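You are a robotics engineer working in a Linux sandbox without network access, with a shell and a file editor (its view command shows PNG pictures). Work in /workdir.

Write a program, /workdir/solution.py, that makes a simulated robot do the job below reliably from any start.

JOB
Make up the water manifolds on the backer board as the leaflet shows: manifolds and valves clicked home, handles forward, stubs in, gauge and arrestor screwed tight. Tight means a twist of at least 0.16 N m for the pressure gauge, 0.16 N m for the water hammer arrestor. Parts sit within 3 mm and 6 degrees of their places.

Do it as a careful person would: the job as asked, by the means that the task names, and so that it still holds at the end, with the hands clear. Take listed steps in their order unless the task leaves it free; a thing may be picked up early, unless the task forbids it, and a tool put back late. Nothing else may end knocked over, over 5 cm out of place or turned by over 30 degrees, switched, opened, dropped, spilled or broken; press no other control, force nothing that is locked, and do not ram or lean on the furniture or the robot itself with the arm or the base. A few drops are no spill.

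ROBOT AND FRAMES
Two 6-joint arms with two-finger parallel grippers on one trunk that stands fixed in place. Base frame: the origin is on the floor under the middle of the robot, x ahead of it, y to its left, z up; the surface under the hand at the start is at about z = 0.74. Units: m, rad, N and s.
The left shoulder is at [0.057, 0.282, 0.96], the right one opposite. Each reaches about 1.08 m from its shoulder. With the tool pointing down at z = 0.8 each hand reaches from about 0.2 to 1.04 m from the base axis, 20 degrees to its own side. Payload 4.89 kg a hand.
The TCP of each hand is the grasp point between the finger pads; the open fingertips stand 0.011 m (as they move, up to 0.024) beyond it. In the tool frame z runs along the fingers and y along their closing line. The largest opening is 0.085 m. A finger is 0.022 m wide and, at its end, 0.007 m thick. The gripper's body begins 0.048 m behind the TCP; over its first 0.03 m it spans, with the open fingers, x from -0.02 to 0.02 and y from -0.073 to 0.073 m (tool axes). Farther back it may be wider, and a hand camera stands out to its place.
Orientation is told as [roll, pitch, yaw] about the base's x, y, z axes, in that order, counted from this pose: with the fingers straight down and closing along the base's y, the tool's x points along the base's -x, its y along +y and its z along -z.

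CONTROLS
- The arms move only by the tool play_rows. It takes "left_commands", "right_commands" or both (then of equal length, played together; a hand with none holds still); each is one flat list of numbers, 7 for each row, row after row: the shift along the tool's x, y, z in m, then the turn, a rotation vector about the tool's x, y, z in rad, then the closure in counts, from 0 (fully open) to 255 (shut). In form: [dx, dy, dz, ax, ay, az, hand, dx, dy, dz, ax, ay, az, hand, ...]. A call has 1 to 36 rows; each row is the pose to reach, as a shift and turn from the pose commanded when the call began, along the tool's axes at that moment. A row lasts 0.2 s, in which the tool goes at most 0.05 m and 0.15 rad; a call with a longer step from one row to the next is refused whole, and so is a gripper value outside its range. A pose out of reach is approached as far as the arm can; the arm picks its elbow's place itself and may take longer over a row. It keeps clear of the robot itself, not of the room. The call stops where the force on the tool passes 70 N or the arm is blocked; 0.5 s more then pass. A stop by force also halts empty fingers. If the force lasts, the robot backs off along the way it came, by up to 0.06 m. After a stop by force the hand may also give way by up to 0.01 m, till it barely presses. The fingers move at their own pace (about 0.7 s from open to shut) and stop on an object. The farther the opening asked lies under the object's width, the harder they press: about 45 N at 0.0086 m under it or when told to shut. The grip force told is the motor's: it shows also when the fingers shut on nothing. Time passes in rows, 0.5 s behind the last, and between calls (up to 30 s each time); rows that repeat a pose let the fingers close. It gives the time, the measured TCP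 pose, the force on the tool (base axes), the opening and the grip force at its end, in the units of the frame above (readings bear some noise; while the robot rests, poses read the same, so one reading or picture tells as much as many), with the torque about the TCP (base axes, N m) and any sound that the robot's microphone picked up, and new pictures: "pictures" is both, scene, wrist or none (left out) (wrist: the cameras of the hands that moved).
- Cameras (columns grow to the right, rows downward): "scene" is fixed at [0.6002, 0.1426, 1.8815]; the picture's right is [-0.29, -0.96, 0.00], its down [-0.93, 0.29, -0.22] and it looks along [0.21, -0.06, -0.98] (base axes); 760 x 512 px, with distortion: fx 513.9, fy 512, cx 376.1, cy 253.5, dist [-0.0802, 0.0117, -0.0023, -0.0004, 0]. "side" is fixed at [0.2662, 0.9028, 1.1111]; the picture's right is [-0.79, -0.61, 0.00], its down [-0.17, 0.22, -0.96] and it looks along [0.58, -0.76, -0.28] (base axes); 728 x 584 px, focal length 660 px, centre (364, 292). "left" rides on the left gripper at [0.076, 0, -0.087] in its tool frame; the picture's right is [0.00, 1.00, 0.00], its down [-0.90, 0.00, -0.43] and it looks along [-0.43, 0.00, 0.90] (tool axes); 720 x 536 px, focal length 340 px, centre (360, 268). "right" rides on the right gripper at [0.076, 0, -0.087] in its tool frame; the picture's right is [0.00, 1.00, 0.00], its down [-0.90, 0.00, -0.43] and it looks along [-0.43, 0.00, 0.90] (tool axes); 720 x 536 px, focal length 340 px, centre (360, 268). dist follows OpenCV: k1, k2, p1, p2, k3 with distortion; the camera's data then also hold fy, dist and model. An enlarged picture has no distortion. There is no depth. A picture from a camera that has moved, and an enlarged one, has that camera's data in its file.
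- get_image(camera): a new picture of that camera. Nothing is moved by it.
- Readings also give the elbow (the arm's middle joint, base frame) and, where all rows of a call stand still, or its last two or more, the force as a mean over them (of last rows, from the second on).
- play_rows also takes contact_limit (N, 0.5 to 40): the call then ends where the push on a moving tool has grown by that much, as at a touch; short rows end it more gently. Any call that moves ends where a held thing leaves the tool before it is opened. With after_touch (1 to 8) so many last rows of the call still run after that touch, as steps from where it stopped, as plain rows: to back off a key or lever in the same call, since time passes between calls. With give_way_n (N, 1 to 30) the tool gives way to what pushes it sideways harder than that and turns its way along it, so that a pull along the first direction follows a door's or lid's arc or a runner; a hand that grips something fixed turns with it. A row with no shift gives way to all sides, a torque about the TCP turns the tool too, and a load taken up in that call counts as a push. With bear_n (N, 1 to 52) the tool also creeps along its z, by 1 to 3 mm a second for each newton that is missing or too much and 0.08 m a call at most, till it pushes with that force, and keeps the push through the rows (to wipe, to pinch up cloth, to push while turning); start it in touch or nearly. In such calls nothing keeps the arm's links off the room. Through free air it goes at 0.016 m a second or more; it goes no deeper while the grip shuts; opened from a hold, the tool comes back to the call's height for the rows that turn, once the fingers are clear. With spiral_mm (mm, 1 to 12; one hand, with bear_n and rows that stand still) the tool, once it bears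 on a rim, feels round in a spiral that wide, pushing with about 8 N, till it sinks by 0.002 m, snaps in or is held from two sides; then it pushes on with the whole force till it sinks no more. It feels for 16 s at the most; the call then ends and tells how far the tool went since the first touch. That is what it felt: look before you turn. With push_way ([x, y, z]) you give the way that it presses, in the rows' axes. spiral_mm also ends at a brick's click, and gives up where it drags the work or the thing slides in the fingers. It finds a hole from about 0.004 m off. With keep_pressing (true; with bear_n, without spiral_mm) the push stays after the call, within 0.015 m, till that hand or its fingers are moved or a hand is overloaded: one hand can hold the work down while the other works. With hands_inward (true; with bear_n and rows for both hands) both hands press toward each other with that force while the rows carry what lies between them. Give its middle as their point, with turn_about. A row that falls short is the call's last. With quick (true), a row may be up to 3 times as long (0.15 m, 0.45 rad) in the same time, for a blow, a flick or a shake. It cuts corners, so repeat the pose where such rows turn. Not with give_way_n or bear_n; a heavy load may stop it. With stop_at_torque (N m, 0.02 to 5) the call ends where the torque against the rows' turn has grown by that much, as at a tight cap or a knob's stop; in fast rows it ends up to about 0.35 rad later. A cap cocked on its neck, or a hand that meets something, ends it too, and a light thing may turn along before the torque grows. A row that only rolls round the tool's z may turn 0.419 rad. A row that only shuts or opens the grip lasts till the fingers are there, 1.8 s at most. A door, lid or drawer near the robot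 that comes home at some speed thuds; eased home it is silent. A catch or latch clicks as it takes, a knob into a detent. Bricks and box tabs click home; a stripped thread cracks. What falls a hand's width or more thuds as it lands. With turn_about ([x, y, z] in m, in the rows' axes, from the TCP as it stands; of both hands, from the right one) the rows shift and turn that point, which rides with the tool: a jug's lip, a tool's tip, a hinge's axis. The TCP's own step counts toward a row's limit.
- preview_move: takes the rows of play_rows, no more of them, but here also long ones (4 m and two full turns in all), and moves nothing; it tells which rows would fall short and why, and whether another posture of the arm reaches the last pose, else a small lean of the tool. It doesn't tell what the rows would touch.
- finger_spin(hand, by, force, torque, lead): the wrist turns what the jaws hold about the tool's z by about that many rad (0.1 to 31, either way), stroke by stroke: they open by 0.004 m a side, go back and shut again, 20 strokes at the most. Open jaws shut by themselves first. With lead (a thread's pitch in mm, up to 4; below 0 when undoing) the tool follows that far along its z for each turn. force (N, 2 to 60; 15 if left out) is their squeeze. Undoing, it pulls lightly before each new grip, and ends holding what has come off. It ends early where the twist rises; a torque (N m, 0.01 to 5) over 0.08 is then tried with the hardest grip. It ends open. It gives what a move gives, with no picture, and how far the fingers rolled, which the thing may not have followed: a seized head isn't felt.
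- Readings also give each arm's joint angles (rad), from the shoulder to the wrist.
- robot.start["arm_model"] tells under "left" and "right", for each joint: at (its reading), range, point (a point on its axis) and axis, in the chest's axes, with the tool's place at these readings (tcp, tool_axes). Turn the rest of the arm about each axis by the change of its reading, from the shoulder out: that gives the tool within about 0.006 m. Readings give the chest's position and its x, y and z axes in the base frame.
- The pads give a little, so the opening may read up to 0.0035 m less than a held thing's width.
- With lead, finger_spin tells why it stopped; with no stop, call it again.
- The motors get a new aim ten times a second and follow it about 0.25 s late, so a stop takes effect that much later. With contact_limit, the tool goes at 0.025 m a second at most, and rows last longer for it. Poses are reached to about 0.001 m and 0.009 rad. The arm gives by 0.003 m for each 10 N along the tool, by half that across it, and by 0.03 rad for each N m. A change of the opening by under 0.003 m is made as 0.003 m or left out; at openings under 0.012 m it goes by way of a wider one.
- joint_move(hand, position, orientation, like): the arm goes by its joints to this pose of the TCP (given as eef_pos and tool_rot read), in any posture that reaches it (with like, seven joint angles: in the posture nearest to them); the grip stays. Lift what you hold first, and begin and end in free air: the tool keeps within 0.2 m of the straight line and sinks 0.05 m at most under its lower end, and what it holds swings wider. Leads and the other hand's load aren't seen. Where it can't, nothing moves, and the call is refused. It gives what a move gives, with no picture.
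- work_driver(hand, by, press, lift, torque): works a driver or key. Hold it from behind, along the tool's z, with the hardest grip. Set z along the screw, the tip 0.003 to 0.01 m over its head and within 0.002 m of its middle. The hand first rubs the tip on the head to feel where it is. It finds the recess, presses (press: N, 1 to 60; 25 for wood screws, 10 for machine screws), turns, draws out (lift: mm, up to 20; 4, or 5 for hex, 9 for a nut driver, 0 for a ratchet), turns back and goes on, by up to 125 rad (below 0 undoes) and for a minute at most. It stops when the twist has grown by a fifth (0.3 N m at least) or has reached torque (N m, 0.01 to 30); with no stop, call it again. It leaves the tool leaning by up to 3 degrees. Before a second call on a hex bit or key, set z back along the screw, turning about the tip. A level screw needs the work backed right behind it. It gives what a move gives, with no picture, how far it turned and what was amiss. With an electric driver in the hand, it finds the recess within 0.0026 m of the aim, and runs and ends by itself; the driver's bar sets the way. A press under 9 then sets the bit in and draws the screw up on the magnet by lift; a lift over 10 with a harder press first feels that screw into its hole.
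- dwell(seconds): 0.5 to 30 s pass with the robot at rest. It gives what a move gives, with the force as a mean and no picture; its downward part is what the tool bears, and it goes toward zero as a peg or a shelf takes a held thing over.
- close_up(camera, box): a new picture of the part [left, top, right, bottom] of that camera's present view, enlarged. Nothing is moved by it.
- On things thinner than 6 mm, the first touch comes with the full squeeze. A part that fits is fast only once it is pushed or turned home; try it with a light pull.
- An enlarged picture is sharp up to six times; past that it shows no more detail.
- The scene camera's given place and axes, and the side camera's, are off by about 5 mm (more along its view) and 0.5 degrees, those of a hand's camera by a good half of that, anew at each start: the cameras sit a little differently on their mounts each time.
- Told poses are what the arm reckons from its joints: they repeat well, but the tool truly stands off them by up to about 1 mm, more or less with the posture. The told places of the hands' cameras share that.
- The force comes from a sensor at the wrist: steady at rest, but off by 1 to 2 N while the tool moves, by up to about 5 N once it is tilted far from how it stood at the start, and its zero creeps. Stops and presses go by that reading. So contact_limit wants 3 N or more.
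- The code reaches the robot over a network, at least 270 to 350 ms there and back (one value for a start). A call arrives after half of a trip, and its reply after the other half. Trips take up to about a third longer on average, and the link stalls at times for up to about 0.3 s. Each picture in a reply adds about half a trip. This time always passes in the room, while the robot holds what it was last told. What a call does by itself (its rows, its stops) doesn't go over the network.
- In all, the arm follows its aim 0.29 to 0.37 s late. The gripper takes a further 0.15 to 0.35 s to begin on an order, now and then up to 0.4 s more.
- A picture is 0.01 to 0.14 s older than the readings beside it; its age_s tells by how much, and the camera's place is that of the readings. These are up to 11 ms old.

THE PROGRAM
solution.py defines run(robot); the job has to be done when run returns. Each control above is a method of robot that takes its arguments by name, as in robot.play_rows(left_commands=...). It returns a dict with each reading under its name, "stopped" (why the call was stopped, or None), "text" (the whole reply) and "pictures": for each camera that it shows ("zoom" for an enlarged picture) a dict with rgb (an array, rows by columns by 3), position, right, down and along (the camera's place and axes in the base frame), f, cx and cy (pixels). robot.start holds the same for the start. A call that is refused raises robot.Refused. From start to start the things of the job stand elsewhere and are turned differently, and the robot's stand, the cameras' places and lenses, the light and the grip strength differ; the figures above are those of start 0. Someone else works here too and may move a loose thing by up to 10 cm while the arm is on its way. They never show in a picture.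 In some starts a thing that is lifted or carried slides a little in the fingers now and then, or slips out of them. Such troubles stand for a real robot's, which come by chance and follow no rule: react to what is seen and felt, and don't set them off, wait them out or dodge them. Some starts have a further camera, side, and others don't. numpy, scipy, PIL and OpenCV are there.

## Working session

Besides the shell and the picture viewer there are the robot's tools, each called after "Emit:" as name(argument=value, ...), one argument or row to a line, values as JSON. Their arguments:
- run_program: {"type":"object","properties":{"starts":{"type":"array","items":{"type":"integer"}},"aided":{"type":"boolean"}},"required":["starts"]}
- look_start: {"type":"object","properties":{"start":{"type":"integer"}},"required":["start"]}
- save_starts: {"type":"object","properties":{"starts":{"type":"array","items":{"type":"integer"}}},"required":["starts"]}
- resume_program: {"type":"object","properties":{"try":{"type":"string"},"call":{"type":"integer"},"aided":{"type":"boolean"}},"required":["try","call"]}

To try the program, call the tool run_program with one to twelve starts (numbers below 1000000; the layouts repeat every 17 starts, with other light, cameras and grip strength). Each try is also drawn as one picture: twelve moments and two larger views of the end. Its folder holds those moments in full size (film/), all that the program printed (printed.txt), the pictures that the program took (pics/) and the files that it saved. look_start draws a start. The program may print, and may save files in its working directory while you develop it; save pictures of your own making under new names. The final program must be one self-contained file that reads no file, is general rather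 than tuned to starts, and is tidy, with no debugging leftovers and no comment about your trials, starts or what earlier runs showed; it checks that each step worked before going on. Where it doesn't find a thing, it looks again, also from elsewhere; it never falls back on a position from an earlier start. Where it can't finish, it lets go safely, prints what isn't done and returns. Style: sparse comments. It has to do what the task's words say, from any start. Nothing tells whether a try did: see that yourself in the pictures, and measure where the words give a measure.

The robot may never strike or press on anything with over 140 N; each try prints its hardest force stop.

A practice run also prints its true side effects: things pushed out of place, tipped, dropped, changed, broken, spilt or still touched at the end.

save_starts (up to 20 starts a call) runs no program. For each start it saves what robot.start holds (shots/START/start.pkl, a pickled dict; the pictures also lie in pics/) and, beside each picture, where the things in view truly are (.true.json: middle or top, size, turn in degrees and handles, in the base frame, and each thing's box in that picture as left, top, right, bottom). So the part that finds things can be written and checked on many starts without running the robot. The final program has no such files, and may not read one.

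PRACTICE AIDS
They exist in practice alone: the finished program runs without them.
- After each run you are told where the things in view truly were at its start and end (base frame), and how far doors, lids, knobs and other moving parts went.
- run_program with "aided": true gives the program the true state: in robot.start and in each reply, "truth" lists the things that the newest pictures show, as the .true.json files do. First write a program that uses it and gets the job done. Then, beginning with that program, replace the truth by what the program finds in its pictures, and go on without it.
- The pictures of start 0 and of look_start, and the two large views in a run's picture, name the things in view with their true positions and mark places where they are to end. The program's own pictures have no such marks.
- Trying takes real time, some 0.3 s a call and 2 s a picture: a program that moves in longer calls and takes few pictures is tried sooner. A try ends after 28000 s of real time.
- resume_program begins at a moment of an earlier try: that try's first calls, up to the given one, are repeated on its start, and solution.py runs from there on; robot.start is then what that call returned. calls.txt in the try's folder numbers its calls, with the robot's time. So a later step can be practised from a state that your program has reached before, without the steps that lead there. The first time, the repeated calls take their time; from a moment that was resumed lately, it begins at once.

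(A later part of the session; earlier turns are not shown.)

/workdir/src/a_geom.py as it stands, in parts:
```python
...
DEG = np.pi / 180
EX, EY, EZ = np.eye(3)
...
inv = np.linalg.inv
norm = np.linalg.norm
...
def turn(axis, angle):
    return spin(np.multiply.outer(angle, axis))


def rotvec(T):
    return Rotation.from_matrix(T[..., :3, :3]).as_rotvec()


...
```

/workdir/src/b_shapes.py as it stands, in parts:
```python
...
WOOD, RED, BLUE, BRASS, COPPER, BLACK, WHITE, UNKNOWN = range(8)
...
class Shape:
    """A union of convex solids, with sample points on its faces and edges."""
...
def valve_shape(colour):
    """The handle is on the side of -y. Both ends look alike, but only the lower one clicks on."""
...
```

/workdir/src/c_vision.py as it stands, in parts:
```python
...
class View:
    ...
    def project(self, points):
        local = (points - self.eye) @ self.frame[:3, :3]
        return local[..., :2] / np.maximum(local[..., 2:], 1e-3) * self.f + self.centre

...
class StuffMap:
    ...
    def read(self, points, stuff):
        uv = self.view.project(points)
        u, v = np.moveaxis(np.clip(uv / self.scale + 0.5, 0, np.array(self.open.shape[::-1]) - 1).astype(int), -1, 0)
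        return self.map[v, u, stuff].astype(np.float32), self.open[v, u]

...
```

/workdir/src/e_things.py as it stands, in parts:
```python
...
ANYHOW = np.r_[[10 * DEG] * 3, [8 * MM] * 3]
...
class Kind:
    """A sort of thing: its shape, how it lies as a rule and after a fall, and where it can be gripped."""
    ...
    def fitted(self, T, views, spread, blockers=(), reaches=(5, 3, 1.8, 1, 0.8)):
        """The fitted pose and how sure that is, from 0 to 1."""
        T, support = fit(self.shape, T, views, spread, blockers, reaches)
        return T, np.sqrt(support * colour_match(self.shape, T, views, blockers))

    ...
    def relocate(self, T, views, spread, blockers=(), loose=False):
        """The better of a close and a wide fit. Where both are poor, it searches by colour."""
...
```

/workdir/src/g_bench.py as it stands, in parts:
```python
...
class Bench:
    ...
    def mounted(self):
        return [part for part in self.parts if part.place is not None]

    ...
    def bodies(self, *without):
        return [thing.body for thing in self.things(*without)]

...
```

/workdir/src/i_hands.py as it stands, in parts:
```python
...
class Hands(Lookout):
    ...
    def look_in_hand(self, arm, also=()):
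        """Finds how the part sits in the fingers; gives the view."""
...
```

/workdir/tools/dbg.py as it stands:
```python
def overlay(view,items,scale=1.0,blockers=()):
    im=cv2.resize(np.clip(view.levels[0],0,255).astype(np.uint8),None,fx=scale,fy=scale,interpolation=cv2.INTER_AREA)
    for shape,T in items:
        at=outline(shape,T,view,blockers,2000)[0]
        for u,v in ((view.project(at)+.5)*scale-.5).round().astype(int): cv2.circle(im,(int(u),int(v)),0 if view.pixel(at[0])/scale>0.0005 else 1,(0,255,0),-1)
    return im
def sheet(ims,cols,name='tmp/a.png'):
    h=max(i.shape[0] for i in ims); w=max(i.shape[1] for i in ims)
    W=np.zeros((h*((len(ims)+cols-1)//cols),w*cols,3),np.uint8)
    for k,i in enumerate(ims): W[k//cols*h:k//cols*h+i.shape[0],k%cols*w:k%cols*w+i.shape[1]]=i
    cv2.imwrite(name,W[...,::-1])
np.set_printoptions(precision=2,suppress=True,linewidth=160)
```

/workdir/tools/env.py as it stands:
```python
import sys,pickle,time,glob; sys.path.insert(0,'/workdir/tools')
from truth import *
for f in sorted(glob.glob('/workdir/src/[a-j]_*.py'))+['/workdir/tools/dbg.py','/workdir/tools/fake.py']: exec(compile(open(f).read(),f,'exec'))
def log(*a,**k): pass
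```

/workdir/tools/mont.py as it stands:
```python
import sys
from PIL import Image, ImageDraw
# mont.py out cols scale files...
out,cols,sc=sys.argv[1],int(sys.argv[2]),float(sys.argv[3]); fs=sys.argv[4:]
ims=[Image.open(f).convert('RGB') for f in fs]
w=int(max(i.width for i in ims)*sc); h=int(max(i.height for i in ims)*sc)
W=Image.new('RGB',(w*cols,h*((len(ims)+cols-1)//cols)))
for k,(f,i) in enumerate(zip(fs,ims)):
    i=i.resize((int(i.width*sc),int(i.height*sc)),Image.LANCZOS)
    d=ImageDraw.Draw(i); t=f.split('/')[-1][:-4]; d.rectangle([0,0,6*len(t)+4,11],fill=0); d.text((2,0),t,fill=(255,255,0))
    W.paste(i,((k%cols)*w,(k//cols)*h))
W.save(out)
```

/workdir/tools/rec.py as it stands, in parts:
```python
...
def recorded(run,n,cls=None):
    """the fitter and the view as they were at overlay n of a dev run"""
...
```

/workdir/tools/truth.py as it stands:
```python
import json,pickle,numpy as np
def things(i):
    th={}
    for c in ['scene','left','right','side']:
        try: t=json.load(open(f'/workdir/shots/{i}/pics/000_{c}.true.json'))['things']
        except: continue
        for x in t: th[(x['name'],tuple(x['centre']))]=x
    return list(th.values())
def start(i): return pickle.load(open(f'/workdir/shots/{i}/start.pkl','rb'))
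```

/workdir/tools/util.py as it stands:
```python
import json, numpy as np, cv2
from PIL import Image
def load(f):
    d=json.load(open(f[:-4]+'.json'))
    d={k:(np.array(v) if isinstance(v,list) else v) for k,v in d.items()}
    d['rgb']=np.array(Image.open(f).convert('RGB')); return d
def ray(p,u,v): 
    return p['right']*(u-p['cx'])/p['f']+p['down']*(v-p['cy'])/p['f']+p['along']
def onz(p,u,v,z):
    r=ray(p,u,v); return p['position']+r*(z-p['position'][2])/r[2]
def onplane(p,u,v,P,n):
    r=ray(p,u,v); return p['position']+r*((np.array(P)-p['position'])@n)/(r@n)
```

```bash
cd /workdir && cat src/g_bench.py
```

```text
# ---------------------------------------------------------------- what is where, and getting about

# Ways round obstacles: how far up, how far back towards the shoulder, and whether the tool is set upright.
DETOURS = ((0, 0, 0), (0.03, 0, 0), (0.06, 0, 0), (0.1, 0.02, 0), (0.04, 0.1, 0), (0.15, 0.08, 0), (0.1, 0.2, 0),
           (0.25, 0.25, 0), (0.05, 0, 1), (0.12, 0.03, 1), (0.2, 0.15, 1))


class Seat:
    """Where a part belongs, in the board's frame, and the seat of the part that it goes on."""

    def __init__(self, kind, colour, x, z, host=None):
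        self.kind, self.host, self.part = kind, host, None
        self.fast, self.done, self.suspect, self.patience = False, False, False, 36
        self.place = shift(np.array([INLET_END + x, ROW[colour], CLIP_FLOOR + z]) * MM)


def make_seats(kinds):
    """All seats, in the leaflet's order."""
    manifolds = {colour: Seat(kinds['manifold', colour], colour, 0, 0) for colour in (BLUE, RED)}
    screws = [Seat(kinds[key], colour, LENGTH[colour] - 30, BOSS_TOP + 1, manifolds[colour])
              for key, colour in (('arrestor', RED), ('gauge', BLUE))]
    outlets = [(colour, x) for colour in manifolds for x in OUTLETS[colour]]
    valves = [Seat(kinds['valve', colour], colour, x, 67, manifolds[colour]) for colour, x in outlets]
    stubs = [Seat(kinds['stub', colour], colour, x, 123, valve) for (colour, x), valve in zip(outlets, valves)]
    return [*manifolds.values(), *screws, *valves, *stubs]


class Bench:
    def __init__(self, robot):
        self.robot, self.top = robot, 0.74
        self.arms = [Arm(robot, 'left'), Arm(robot, 'right')]
        self.kinds = make_kinds()
        self.board, self.leaflet, self.block = (Thing(self.kinds[key]) for key in ('board', 'leaflet', 'block'))
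        self.seats = make_seats(self.kinds)
        self.parts = [Thing(seat.kind) for seat in self.seats]
        self.front, self.right, self.left = 0.4, -0.7, 0.7
        self.tints, self.scene_mount = {}, np.eye(4)
        self.bad_spots, self.failures, self.cramped = [], [], False

    def things(self, *without):
        held = [arm.held for arm in self.arms]
        return [thing for thing in (self.board, self.leaflet, self.block, *self.parts)
                if thing.T is not None and thing not in without and thing not in held]

    def loose(self):
        return [part for part in self.parts if part.place is None]

    def mounted(self):
        return [part for part in self.parts if part.place is not None]

    def missing(self):
        return [part for part in self.loose() if part.T is None]

    def open_seats(self, kind):
        return [self.board.T @ seat.place for seat in self.seats if seat.kind is kind and seat.part is None
                and self.board.T is not None and (seat.host is None or seat.host.part)]

    def bodies(self, *without):
        return [thing.body for thing in self.things(*without)]

    def terrain(self, *without):
        return Terrain(self.things(*without), self.top, self.right - 0.055, self.cramped)

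    def levelled(self, T):
        return shift([T[0, 3], T[1, 3], self.top]) @ turn(EZ, np.arctan2(T[1, 0], T[0, 0]))

    def move_board(self, T):
        self.board.T = self.levelled(T)
        for part in self.mounted():
            part.T = self.board.T @ part.place

    def free_room(self, arm, tools, terrain, heights, width):
        """Clearance of the arm and of what it carries; and what is in reach."""
        points = np.vstack(gripper_points(round(width / MM)))
        room, reachable = arm_room(arm, tools, terrain, 0.012)
        if arm.held:
            shape = arm.held.shape
            points = np.vstack([points, apply(arm.in_hand, np.vstack([shape.skin[:250], shape.corners[::5]]))])
        return np.minimum(room, terrain.room(heights, apply(tools, points))), reachable

    def route(self, arm, goal, width):
        """The legs of a free way to the goal, as low and as direct as may be. A load stays over the bench."""
        terrain, ends = self.terrain(), np.array([arm.tool, goal])
        brink = min(self.front + 0.05, *ends[:, 0, 3]) - 0.01 if arm.held else 0

        def detour(T, up, back, upright):
            T = about(T[:3, 3], swing(T[:3, 2], -EZ)) @ T if upright else T
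            for more in (0, 0.02, 0.05, 0.1) * (up > 0):
                via = arm.within_reach(shift(up * EZ - (back + more) * unit((T[:3, 3] - arm.base) * [1, 1, 0])) @ T)
                if arm.joints(via)[1]:
                    return via
            return T

        @functools.cache
        def leg(a, b, margin):
            heights = getattr(terrain, margin)
            least = np.minimum(self.free_room(arm, ends, terrain, heights, width)[0] - 1.5 * MM, 0)
            for straight in (True, False):
                path = arm.path(vias[a], vias[b], straight)
                near = norm(path[:, None, :3, 3] - ends[:, :3, 3], axis=2)
                room, reachable = self.free_room(arm, path, terrain, heights, width)
                reachable = (reachable | (near < 0.02).any(1)) & (path[:, 0, 3] > brink)
                if reachable.all() and (room >= ((near < 0.045) * least).min(1)).all():
                    return [path]
            return None

        vias = {(k, way): detour(ends[k], *way) for k in (0, 1) for way in DETOURS}
        for margin in ('ample', 'coarse'):
            for one, two in sorted(itertools.product(DETOURS, repeat=2), key=np.sum):
                stops = list(dict.fromkeys([(0, DETOURS[0]), (0, one), (1, two), (1, DETOURS[0])]))
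                if all(leg(a, b, margin) for a, b in zip(stops, stops[1:])):
                    return [leg(a, b, margin)[0] for a, b in zip(stops, stops[1:])]
        raise Blocked(f'there is no free way for the {arm.name} hand')

    def travel(self, arm, goal, opening=None):
        if goal is not arm.home:
            self.park(self.arms[arm is self.arms[0]])
        goal = arm.within_reach(goal)
        for _ in range(3):
            legs = self.route(arm, goal, max(arm.width, opening or 0))
            stopped = arm.play([row for path in legs for row in paced(path, 0.7 if arm.held else 1)] + [goal], opening)
            far, turned = gap(arm.tool, goal)
            if stopped or far < 8 * MM and turned < 3 * DEG:
                break
        if far > 8 * MM or turned > 3 * DEG:
            raise Blocked(f'the {arm.name} hand did not get there ({stopped})')

    def back_out(self, arm):
        way = unit(unit((arm.home - arm.tool)[:3, 3]) + EZ) if arm.tool[2, 3] > self.top + 0.2 else EZ
        arm.glide(shift(0.04 * way) @ arm.tool, contact_limit=8)

    def park(self, arm):
        for _ in range(7):
            if gap(arm.tool, arm.home)[0] < 0.02:
                return
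            try:
                return self.travel(arm, arm.home)
            except Blocked:
                self.back_out(arm)
        raise Setback(f'the {arm.name} hand cannot get clear')


# ---------------------------------------------------------------- looking

class Lookout(Bench):
    def enlarge(self, camera, picture, points, aim=np.eye(4)):
        """An enlarged picture around these points, given how the camera has moved since `picture`."""
        local = apply(inv(aim @ camera_pose(picture)), points)
        local[:, 2] = np.maximum(local[:, 2], 0.02)
        lens = np.array([[picture['f'], 0, picture['cx']], [0, picture.get('fy', picture['f']), picture['cy']], EZ])
        uv = cv2.projectPoints(local, np.zeros(3), np.zeros(3), lens, picture.get('dist', np.zeros(5)))[0][:, 0]
        size = np.array(picture['rgb'].shape[1::-1])
        uv = np.clip(uv, 0, size)
        half = size / 2 * np.clip((np.ptp(uv, axis=0) / size).max(), 1 / 5, 1)
        middle = np.clip((uv.min(0) + uv.max(0)) / 2, half, size - half)
        corners = np.r_[middle - half, middle + half].round().astype(int).tolist()
        return self.robot.close_up(camera=camera, box=corners)['pictures']['zoom']

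    def hand_view(self, arm, points, margin=0.015):
        points = (np.asarray(points)[:, None] + margin * np.vstack([np.eye(3), -np.eye(3)])).reshape(-1, 3)
        picture = self.enlarge(arm.name, arm.picture, points, arm.tool @ arm.camera @ inv(camera_pose(arm.picture)))
        view = View(picture, self.tints.get(arm.name), arm.mount)
        arm.camera_places.append(inv(arm.tool) @ view.told)
        arm.tool = view.told @ inv(arm.told_camera)
        view.blockers = [(gripper_shape(round(arm.width / MM)), arm.tool)]
        if view.tint is None:
            view.tint = bench_tint([view], self.top, self.bodies())
        return view

    def scene_view(self):
        """The whole bench from the scene camera, in enlarged tiles, with both hands out of the way."""
        for arm in self.arms:
            self.park(arm)
        whole = self.robot.start['pictures']['scene']
        xs, ys = np.linspace(0.4, 1.15, 3), np.linspace(-0.72, 0.75, 5)
        tiles = [grid(xs[i:i + 2] + [-0.02, 0.02], ys[j:j + 2] + [-0.02, 0.02], self.top).reshape(-1, 3)
                 for i in range(2) for j in range(4)]
        bench = grid([0.35, 1.45], [-0.82, 0.82], self.top).reshape(-1, 3)
        local = apply(inv(camera_pose(whole)), bench)
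        picture = stitched([self.enlarge('scene', whole, points) for points in (bench, *tiles)],
                           local[:, :2] / local[:, 2:], 1100)
        view = View(picture, None, self.scene_mount)
        view.tint = bench_tint([view], self.top, self.bodies())
        view.blockers = [(gripper_shape(round(arm.width / MM)), arm.tool) for arm in self.arms]
        return view

    def go_and_look(self, arm, target, distance, heading=0, tilt=0):
        """Brings the hand's camera to look at a point; heading and tilt are wishes, counted from the arm's own."""
        headings, tilts, scales = (a.ravel() for a in np.meshgrid(
            np.arange(-180, 180, 15) * DEG, np.arange(-30, 61, 15) * DEG, [1, 1.25, 1.6]))
        tools = turn(EZ, headings) @ turn(EY, -tilts) @ DOWN
        aim = apply(arm.camera, np.outer(scales * distance, unit([0, -0.13, 1])))
        tools[:, :3, 3] = target - np.einsum('nij,nj->ni', tools[:, :3, :3], aim)
        terrain = self.terrain()
        room, reachable = self.free_room(arm, tools, terrain, terrain.ample, FULL_WIDTH)
        off = np.angle(np.exp(1j * (headings - np.arctan2(*(target - arm.base)[1::-1]) + arm.side * heading)))
        cost = np.where(reachable & (room > 0.01), abs(off) + abs(tilts - tilt) + scales, np.inf)
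        if cost.min() == np.inf:
            raise Setback(f'the {arm.name} hand finds no place to look from')
        self.travel(arm, tools[cost.argmin()], FULL_WIDTH)

    def calibrate(self, arm):
        """Finds how the hand's camera really sits, from several views of the board. Gives the board's pose."""
        board, views = self.board, []
        for heading, tilt in np.array([(0, 20), (70, -10), (0, -20), (-70, 10), (-140, -15)]) * DEG:
            self.go_and_look(arm, board.middle + 0.05 * arm.side * EY, 0.3, heading, tilt)
            views.append(self.hand_view(arm, apply(board.T, board.shape.corners)))
        tint, others = bench_tint(views, self.top, self.bodies()), self.bodies(board)
        for view in views:
            view.tint = tint
        T = board.kind.relocate(board.T, views[1:3], RESTING, others)[0]
        T, mount = fit_mount(board.shape, self.levelled(T), views, arm.mount, others)
        agreement = [board.kind.refine(T, [view], RESTING / 20, others)[1] for view in views]
        log('calibrate', arm.name, T[:3, 3] * 1e3, mount[:3, 3] * 1e3, rotvec(mount) / DEG, np.array(agreement))
        if np.sort(agreement)[1] < FOUND:
            raise Lost(board)
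        arm.mount, self.tints[arm.name] = mount, tint
        return self.levelled(T)

    def get_bearings(self):
        """Calibrates both hand cameras, then the scene camera against them."""
        seen = self.board.T
        for arm in self.arms:
            if arm.name not in self.tints:
                T = self.calibrate(arm)
                for thing in self.things():
                    thing.T = T @ inv(seen) @ thing.T
                scene = camera_pose(self.robot.start['pictures']['scene'])
                self.scene_mount, seen = inv(scene) @ T @ inv(seen) @ scene @ self.scene_mount, T

    def bench_area(self):
        return np.array([[self.front - 0.02, self.right - 0.02], [self.front + 0.75, self.left + 0.02]])

    def area_round(self, point, radius):
        return np.clip(point[:2] + np.array([[-radius], [radius]]), *self.bench_area())

    def assembly(self, mounted):
        """The board with these parts on it, as one kind of thing."""
        solids = list(zip(self.board.shape.solids, self.board.shape.stuff))
        solids += [(apply(part.place, corners), stuff) for part in mounted
                   for corners, stuff in zip(part.shape.solids, part.shape.stuff)]
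        return Kind(self.board.name, Shape(solids, 6), BLUE) if mounted else self.board.kind

    def find_board(self, view, area):
        mounted = self.mounted()
        for T, _ in self.assembly(mounted).search(view, self.top, area, 1, self.bodies(self.board, *mounted)):
            self.move_board(T)
            return True
        return False

    def check_board(self, arm):
        """Corrects the board's pose from a wide view; tells whether it was made out."""
        manifolds = [part for part in self.mounted() if part.kind.sort == 'manifold']
        view = self.hand_view(arm, apply(self.board.T, self.board.shape.corners))
        if arm.held:
            view.blockers.append((arm.held.shape, arm.tool @ arm.in_hand))
        T, sure = self.assembly(manifolds).relocate(self.board.T, [view], ON_BOARD, self.bodies(self.board, *manifolds))
        log('host', 'assembly', sure, (T - self.board.T)[:3, 3] * 1e3, rotvec(T @ inv(self.board.T)) / DEG, view=view, body=(self.assembly(manifolds).shape, T))
        if sure > FOUND:
            self.move_board(T)
        return sure > FOUND

    def settled(self, shape, T, sure, view, bodies):
        """A thing that is seen just over the bench top lies on it; one that is seen deep in something is doubtful."""
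        low, ray = apply(T, shape.corners)[:, 2].min() - self.top, T[:3, 3] - view.eye
        T = shift(-ray * low / ray[2]) @ T if low < 6 * MM else T
        depth = -min([low] + [other.distance(apply(inv(U) @ T, shape.skin[:100])).min() for other, U in bodies])
        return T, sure - 0.15 * ramp(depth, 6 * MM, 16 * MM)

    def off_board(self, T):
        foot = np.r_[T[:2, 3], self.top + 5 * MM]
        return self.board.T is None or self.board.shape.distance(apply(inv(self.board.T), foot)) > 15 * MM

    def find_parts(self, kind, count, view, area, fallen, known):
        """Up to `count` loose parts of a kind as (pose, sureness)."""
        ways, bodies = [(kind, self.top, None)], [thing.body for thing in known]
        if kind.sort == 'stub':
            ways = [(self.kinds['stub top', kind.stuff], self.top + BLOCK_TOP, None)] + ways * fallen
        found = []
        if fallen:
            terrain = Terrain(known, self.top, -np.inf)
            ways.append((kind, self.top, terrain))
            ways += [(self.kinds['fallen gauge'], self.top, terrain)] * (kind is self.kinds['gauge'])
            found = [kind.relocate(T, [view], ANYHOW, bodies) for T in self.open_seats(kind)]
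            found = [(T, sure - 0.1) for T, sure in found if sure > SURE]
            bodies += [(kind.shape, T) for T, _ in found]
        for way, floor, terrain in ways:
            found += [self.settled(way.shape, T, sure - 0.05 * bool(terrain), view, bodies)
                      for T, sure in way.search(view, floor, area, count, bodies, terrain)
                      if floor == self.top or self.off_board(T)]
        best = []
        for T, sure in sorted(found, key=lambda pair: -pair[1]):
            if all(norm(apply(T, kind.shape.middle) - apply(U, kind.shape.middle)) > 0.025 for U, _ in best):
                best.append((T, sure))
        return best[:count]

    def spot(self, view, area, fallen, least):
        """Looks for the missing parts in one view; gives the places of doubtful sightings."""
        if self.leaflet.T is None:
            self.leaflet.T = find_leaflet(view, self.top, self.bodies())
        doubts = []
        for kind in self.kinds.values():
            wanted = [part for part in self.missing() if part.kind is kind]
            found = self.find_parts(kind, len(wanted), view, area, fallen, self.things()) if wanted else []
            log('spot', kind.name, len(wanted), *[(T[:3, 3] * 1e3, sure) for T, sure in found]) if wanted else 0
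            for T, sure in found:
                if sure > least:
                    wanted.sort(key=lambda part: 0.2 if part.handled is None else gap(part.handled, T)[0])
                    wanted.pop(0).seen_at(T)
                else:
                    doubts.append(apply(T, kind.shape.middle))
        self.place_block()
        return doubts

    def place_block(self):
        """Puts the block's holes under the stubs that stand in it."""
        stubs = [part for part in self.loose() if part.T is not None and part.kind.sort == 'stub'
                 and abs(part.T[2, 2]) > 0.96 and part.handled is None]
        if len(stubs) >= 2:
            at = np.array([part.middle * [1, 1, 0] for part in stubs])
            yaws = turn(EZ, np.arange(90) * 2 * DEG)
            poses = (shift(at)[:, None, None] @ yaws[:, None] @ shift(-HOLES)).reshape(-1, 4, 4)
            miss = norm(apply(poses, HOLES)[:, :, None] - at, axis=-1).min(1).clip(0, 0.02).sum(1)
            if self.block.T is not None:
                miss += 0.1 * norm(poses[:, :2, 3] - self.block.T[:2, 3], axis=1)
            self.block.T = self.levelled(poses[miss.argmin()])
            holes = apply(self.block.T, HOLES + STUB_HEIGHT * EZ)
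            for part in stubs:
                off = norm(holes - part.middle, axis=1)
                if 5 * MM < off.min() < 20 * MM:
                    part.T = shift(holes[off.argmin()])

    def look_about(self, hints):
        """Hand camera views with their areas: first of the hinted places, then all over the bench."""
        stations = grid(self.front + np.array([0.12, 0.4]), np.linspace(self.left - 0.15, self.right + 0.15, 5), 0)
        stations = list(stations.swapaxes(0, 1).reshape(-1, 3))
        for points, heading, tilt in ((hints, 0, 15), (hints, 90, 0), (stations, 0, 15), (stations, 90, 0)):
            for point in points:
                point = np.r_[point[:2], self.top]
                for arm in self.arms[::1 if point[1] > 0 else -1]:
                    try:
                        self.go_and_look(arm, point, 0.33, heading * DEG, tilt * DEG)
                    except Setback:
                        continue
                    yield self.hand_view(arm, [point], 0.3), self.area_round(point, 0.25)
                    break

    def survey(self, lost=()):
        """Checks what is known against the scene camera and looks for the rest, with the hands if need be."""
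        view, first = self.scene_view(), self.board.T is None
        if first:
            self.front, self.right, self.left = find_edges(view, self.top)
        lost = list(lost)
        for thing in (self.board, *self.loose()):
            if thing.T is not None and thing not in lost:
                T, sure = thing.kind.refine(thing.T, [view], RESTING, self.bodies(thing, *lost))
                lost += [thing] * bool(sure < FOUND - 0.1 or gap(T, thing.T)[0] > 10 * MM)
        hints = [thing.middle for thing in lost if thing.T is not None]
        for part in set(lost) & set(self.loose()):
            part.T = None
        located = not (first or self.board in lost) or self.find_board(view, self.bench_area())
        doubts = self.spot(view, self.bench_area(), False, LIKELY if first else SURE)
        if not first:
            doubts = self.spot(view, self.bench_area(), True, SURE)
        log('survey', [thing.name for thing in lost], [thing.name for thing in self.missing()], view=view, bodies=self.bodies(self.leaflet))
        if not located and not any(self.find_board(*sight) for sight in self.look_about(hints)):
            raise Stuck('the backer board is not found')
        self.get_bearings()
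        if self.missing():
            for view, area in self.look_about(doubts + hints):
                self.spot(view, area, True, LIKELY)
                log('sweep', area.mean(0), [thing.name for thing in self.missing()], view=view, bodies=self.bodies(self.leaflet))
                if not self.missing():
                    break
```

```bash
cd /workdir && cp -r src keep/src_0830 && sed -n '/^[0-9]* move cold valve/,$p' runs/026_start69/printed.txt | grep -n "" | sed -n '1,200p' | grep -E "\[(8[0-9]|9[0-3])\]|move|snap" | head -40
```

```text
1:671 move cold valve left 5.501 29.55 [569.66 327.22 755.34] [682.5  452.25 772.05] 
7:710 move cold valve left 0.05607 0.2583 [676.12 455.9  772.72] final 
18:   > play_rows ['heard: snap']
21:759 move cold valve left 5.914 30.62 [702.14 332.63 754.52] [709.5  339.75 772.05] 
27:794 move cold valve left 0.1192 0.4476 [715.62 335.68 772.49] final 
38:   > play_rows ['heard: snap']
41:850 move cold valve left 7.132 31.71 [896.35 286.76 755.19] [672.25 402.5  772.05] 
47:889 move cold valve left 0.08223 0.3833 [675.71 395.59 772.54] final 
57:   > play_rows ['heard: snap']
60:937 move cold valve left 8.275 3.636 [888.69 561.13 755.36] [716.   328.57 753.49] 
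67:961 move cold valve left 8.736 12.53 [894.07 561.82 757.12] [716.   328.57 753.49] 
72:1001 sight cold valve 0.8992 [0.72 0.48 0.24] 0.2426 [80]
73:1001 move cold valve left 5.664 30.56 [716.72 336.48 754.78] [721.3  330.7  772.05] 
74:1005 sight cold valve 0.9009 [-0.92 -0.17 -0.04] 0.5852 [81]
76:1021 in hand cold valve 0.8529 [-0.38 -0.21 -0.92] [-1.93 -0.94 -1.48] [82]
78:1032 sight cold valve 0.8791 [0.35 0.01 0.59] 0.3888 [83]
79:1032 move cold valve left 0.07184 0.3883 [716.35 336.01 772.64] final 
80:1037 sight cold valve 0.8297 [-0.99  0.12 -0.03] 0.3201 [84]
82:1054 host assembly 0.7995 [-0.06 -0.37 -0.23] [ 0.06 -0.11  0.06] [85]
83:1054 in hand cold valve 0.7659 [-1.05  1.89 16.12] [ 0.94  0.17 20.19] [86]
84:1054 host cold manifold 0.6617 [-0.06 -0.23 -0.02] [ 0.  -0.  -0.4] [87]
85:1060 in hand cold valve 0.7844 [-0.06  0.16 -0.25] [ 0.08 -0.23  1.8 ] [88]
86:1060 host cold manifold 0.6917 [-0.52 -0.07 -0.02] [ 0.  -0.  -0.3] [89]
89:   > play_rows ['heard: snap']
91:1079 SEATED cold valve 0.7481 [-0.06 -0.51  1.5 ] [-0.02  0.85 -1.7 ] [90]
92:1079 move hot valve left 6.287 29.59 [818.55 389.72 755.32] [721.3  350.7  772.05] 
93:1090 sight hot valve 0.9194 [ 0.4  -4.9   0.25] 0.4719 [91]
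98:1112 survey ['hot valve'] [] [92]
99:1112 move hot valve left 5.695 30.51 [750.54 396.6  754.58] [721.3  350.7  772.05] 
100:1126 sight hot valve 0.9365 [ 0.82 -4.71  0.16] 0.701 [93]
105:1155 move hot valve left 0.06178 0.2302 [716.5  355.32 772.59] final 
112:1179 move hot valve left 0.0668 0.08518 [712.19 346.49 772.05] final 
123:   > play_rows ['heard: snap']
126:1234 move hot valve left 6.34 29.57 [806.97 463.56 757.7 ] [762.5  352.25 772.05] 
132:1268 move hot valve left 0.08662 0.2779 [756.71 356.34 772.68] final 
139:1290 move hot valve left 0.1819 0.07118 [765.81 356.59 772.05] final 
149:   > play_rows ['heard: snap']
152:1344 move cold stub left 0.244 0.3535 [ 614.27 -227.95  796.98] final 
163:1395 move cold stub left 0.4158 0.2782 [ 668.47 -236.11  796.95] final 
174:1442 move cold stub right 0.1512 0.2872 [ 598.4  -338.44  797.1 ] final 
```

```bash
cd /workdir && python tools/mont.py tmp/m.png 3 0.7 runs/026_start69/v086.jpg runs/026_start69/v088.jpg runs/026_start69/v090.jpg && cat > tmp/y1.py <<'E'
exec(open('/workdir/tools/env.py').read()); exec(open('/workdir/tools/rec.py').read())
np.set_printoptions(precision=2,suppress=True,linewidth=220)
H={}
for c in (BLUE,RED):
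    s=valve_shape(c); H[c]=(Kind('h',Shape([(s.solids[k],s.stuff[k]) for k in (1,2)],2),c),Shape([(s.solids[k],s.stuff[k]) for k in (0,3,5)]))
run='runs/026_start69'
for n,what in ((86,'h'),(88,'h'),(90,'s')):
    b,arm,v=recorded(run,n); b.hand_view=lambda *a:v
    if what=='s':
        part=min((p for p in b.mounted() if p.name=='cold valve'),key=lambda p:norm(v.project(p.middle)-v.size/2)); bl=b.bodies(part)
        T,s=part.kind.relocate(part.T,[v],ANYHOW,bl); E=part.T
    else:
        part=arm.held; E=arm.tool@arm.in_hand; b.look_in_hand(arm); v.blockers.pop(); T=arm.tool@arm.in_hand; bl=[]
    h,body=H[part.kind.stuff]
    print(n)
    for o in (0,-45,-30,-20,-10,10,20,30,45):
        for reaches in ((5,3,1.8,1,.8),(2,1.2,.8)):
            t=time.time()
            U,s=part.kind.fitted(T@turn(EZ,o*DEG),[v],ANYHOW,bl,reaches)
            hs=h.fitted(U,[v],ANYHOW/300,bl+[(body,U)],(0.8,))[1]
            print(f'  {o:4d} {len(reaches)} all {s:.2f} handle {hs:.2f}',rotvec(inv(E)@U)/DEG,(inv(T)@U)[:3,3]*1e3,f'{time.time()-t:.2f}')
E
OMP_NUM_THREADS=1 python tmp/y1.py
```

```text
86
     0 5 all 0.74 handle 0.52 [  0.5   -0.89 -16.4 ] [-0.15  0.3  -0.29] 0.02
     0 3 all 0.75 handle 0.50 [  0.51  -0.84 -19.36] [-0.09  0.19 -0.1 ] 0.01
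   -45 5 all 0.62 handle 0.18 [  0.93  -0.6  -65.4 ] [0.   0.12 0.1 ] 0.02
   -45 3 all 0.62 handle 0.16 [  0.94  -0.62 -65.35] [0.03 0.11 0.12] 0.01
   -30 5 all 0.65 handle 0.30 [  0.56  -0.71 -49.59] [ 0.01 -0.01  0.13] 0.02
   -30 3 all 0.64 handle 0.31 [  0.53  -0.71 -49.51] [ 0.01 -0.02  0.13] 0.02
   -20 5 all 0.68 handle 0.35 [  0.7   -0.73 -42.91] [-0.13  0.26 -0.21] 0.02
   -20 3 all 0.69 handle 0.34 [  0.74  -0.74 -42.35] [-0.11  0.26 -0.18] 0.02
   -10 5 all 0.71 handle 0.40 [  0.58  -0.8  -30.53] [-0.15  0.27 -0.27] 0.02
   -10 3 all 0.72 handle 0.39 [  0.57  -0.81 -30.47] [-0.15  0.27 -0.27] 0.01
    10 5 all 0.84 handle 0.82 [ 0.43 -0.96 -0.02] [-0.25  0.44 -0.49] 0.02
    10 3 all 0.74 handle 0.53 [ 0.54 -0.89 -8.8 ] [0.03 0.1  0.17] 0.02
    20 5 all 0.84 handle 0.82 [ 0.44 -0.96  0.09] [-0.27  0.46 -0.52] 0.02
    20 3 all 0.84 handle 0.82 [ 0.44 -0.96  0.08] [-0.27  0.47 -0.52] 0.02
    30 5 all 0.84 handle 0.82 [ 0.46 -0.95  0.2 ] [-0.29  0.48 -0.54] 0.02
    30 3 all 0.79 handle 0.57 [ 0.44 -0.98  3.05] [-0.13  0.34 -0.24] 0.02
    45 5 all 0.72 handle 0.47 [ 0.19 -1.02 21.61] [0.06 0.05 0.19] 0.02
    45 3 all 0.70 handle 0.40 [ 0.21 -1.04 23.26] [0.07 0.04 0.23] 0.02
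88
     0 5 all 0.77 handle 0.55 [ 0.21  0.07 -2.1 ] [0.01 0.01 0.  ] 0.02
     0 3 all 0.77 handle 0.52 [ 0.22  0.08 -2.27] [0.01 0.   0.02] 0.02
   -45 5 all 0.76 handle 0.34 [  0.34   0.23 -48.55] [-0.04  0.16 -0.13] 0.02
   -45 3 all 0.76 handle 0.36 [  0.33   0.22 -48.43] [-0.04  0.15 -0.12] 0.02
   -30 5 all 0.73 handle 0.40 [  0.29   0.15 -30.46] [-0.06  0.14 -0.16] 0.02
   -30 3 all 0.73 handle 0.40 [  0.28   0.14 -30.45] [-0.06  0.14 -0.16] 0.02
   -20 5 all 0.73 handle 0.41 [  0.22   0.07 -25.  ] [-0.2   0.28 -0.52] 0.02
   -20 3 all 0.72 handle 0.41 [  0.23   0.06 -24.93] [-0.19  0.28 -0.5 ] 0.02
   -10 5 all 0.76 handle 0.46 [ 0.21  0.02 -9.4 ] [-0.19  0.26 -0.5 ] 0.02
   -10 3 all 0.76 handle 0.49 [ 0.21  0.02 -9.43] [-0.19  0.26 -0.5 ] 0.02
    10 5 all 0.83 handle 0.83 [ 0.32 -0.05 19.96] [-0.27  0.42 -0.68] 0.02
    10 3 all 0.75 handle 0.50 [ 0.35  0.01 10.59] [-0.02  0.11 -0.09] 0.02
    20 5 all 0.83 handle 0.79 [ 0.32 -0.05 20.19] [-0.27  0.4  -0.66] 0.02
    20 3 all 0.83 handle 0.80 [ 0.33 -0.06 20.17] [-0.27  0.41 -0.67] 0.02
    30 5 all 0.83 handle 0.78 [ 0.33 -0.05 20.4 ] [-0.28  0.41 -0.67] 0.02
    30 3 all 0.79 handle 0.63 [ 0.38 -0.06 23.2 ] [-0.17  0.32 -0.45] 0.02
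    45 5 all 0.70 handle 0.37 [ 0.27 -0.1  43.26] [0.04 0.03 0.02] 0.02
    45 3 all 0.71 handle 0.40 [ 0.29 -0.09 42.44] [ 0.03  0.06 -0.02] 0.02
90
     0 5 all 0.75 handle 0.46 [-0.77  0.06 -1.8 ] [ 0.03 -0.01  0.12] 0.06
     0 3 all 0.74 handle 0.46 [-0.81  0.05 -2.97] [-0.05  0.09 -0.18] 0.03
   -45 5 all 0.61 handle 0.19 [ -0.75  -0.32 -49.32] [-0.11  0.18 -0.45] 0.04
   -45 3 all 0.60 handle 0.24 [ -0.77  -0.26 -46.92] [0.02 0.01 0.04] 0.03
   -30 5 all 0.65 handle 0.36 [ -0.87  -0.18 -28.97] [-0.01  0.02 -0.09] 0.04
   -30 3 all 0.63 handle 0.37 [ -0.88  -0.16 -29.57] [ 0.02 -0.02  0.02] 0.02
   -20 5 all 0.69 handle 0.40 [ -0.86  -0.17 -23.02] [-0.21  0.24 -0.76] 0.04
   -20 3 all 0.69 handle 0.37 [ -0.84  -0.15 -21.65] [-0.17  0.21 -0.64] 0.03
   -10 5 all 0.74 handle 0.44 [-0.88 -0.03 -6.2 ] [-0.15  0.18 -0.59] 0.04
   -10 3 all 0.69 handle 0.43 [-1.01 -0.12 -9.47] [-0.18  0.17 -0.73] 0.03
    10 5 all 0.81 handle 0.86 [-0.8   0.15 21.86] [-0.26  0.33 -0.92] 0.04
    10 3 all 0.74 handle 0.46 [-0.79  0.06  8.86] [-0.12  0.2  -0.51] 0.02
    20 5 all 0.81 handle 0.86 [-0.82  0.15 22.05] [-0.26  0.32 -0.93] 0.04
    20 3 all 0.81 handle 0.86 [-0.83  0.15 22.06] [-0.26  0.32 -0.94] 0.02
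    30 5 all 0.82 handle 0.86 [-0.82  0.15 22.29] [-0.25  0.32 -0.9 ] 0.04
    30 3 all 0.77 handle 0.66 [-0.79  0.17 24.72] [-0.14  0.21 -0.56] 0.03
    45 5 all 0.67 handle 0.47 [-0.78  0.3  41.43] [-0.1   0.15 -0.42] 0.04
    45 3 all 0.67 handle 0.46 [-0.8   0.3  41.83] [-0.04  0.09 -0.24] 0.02
```

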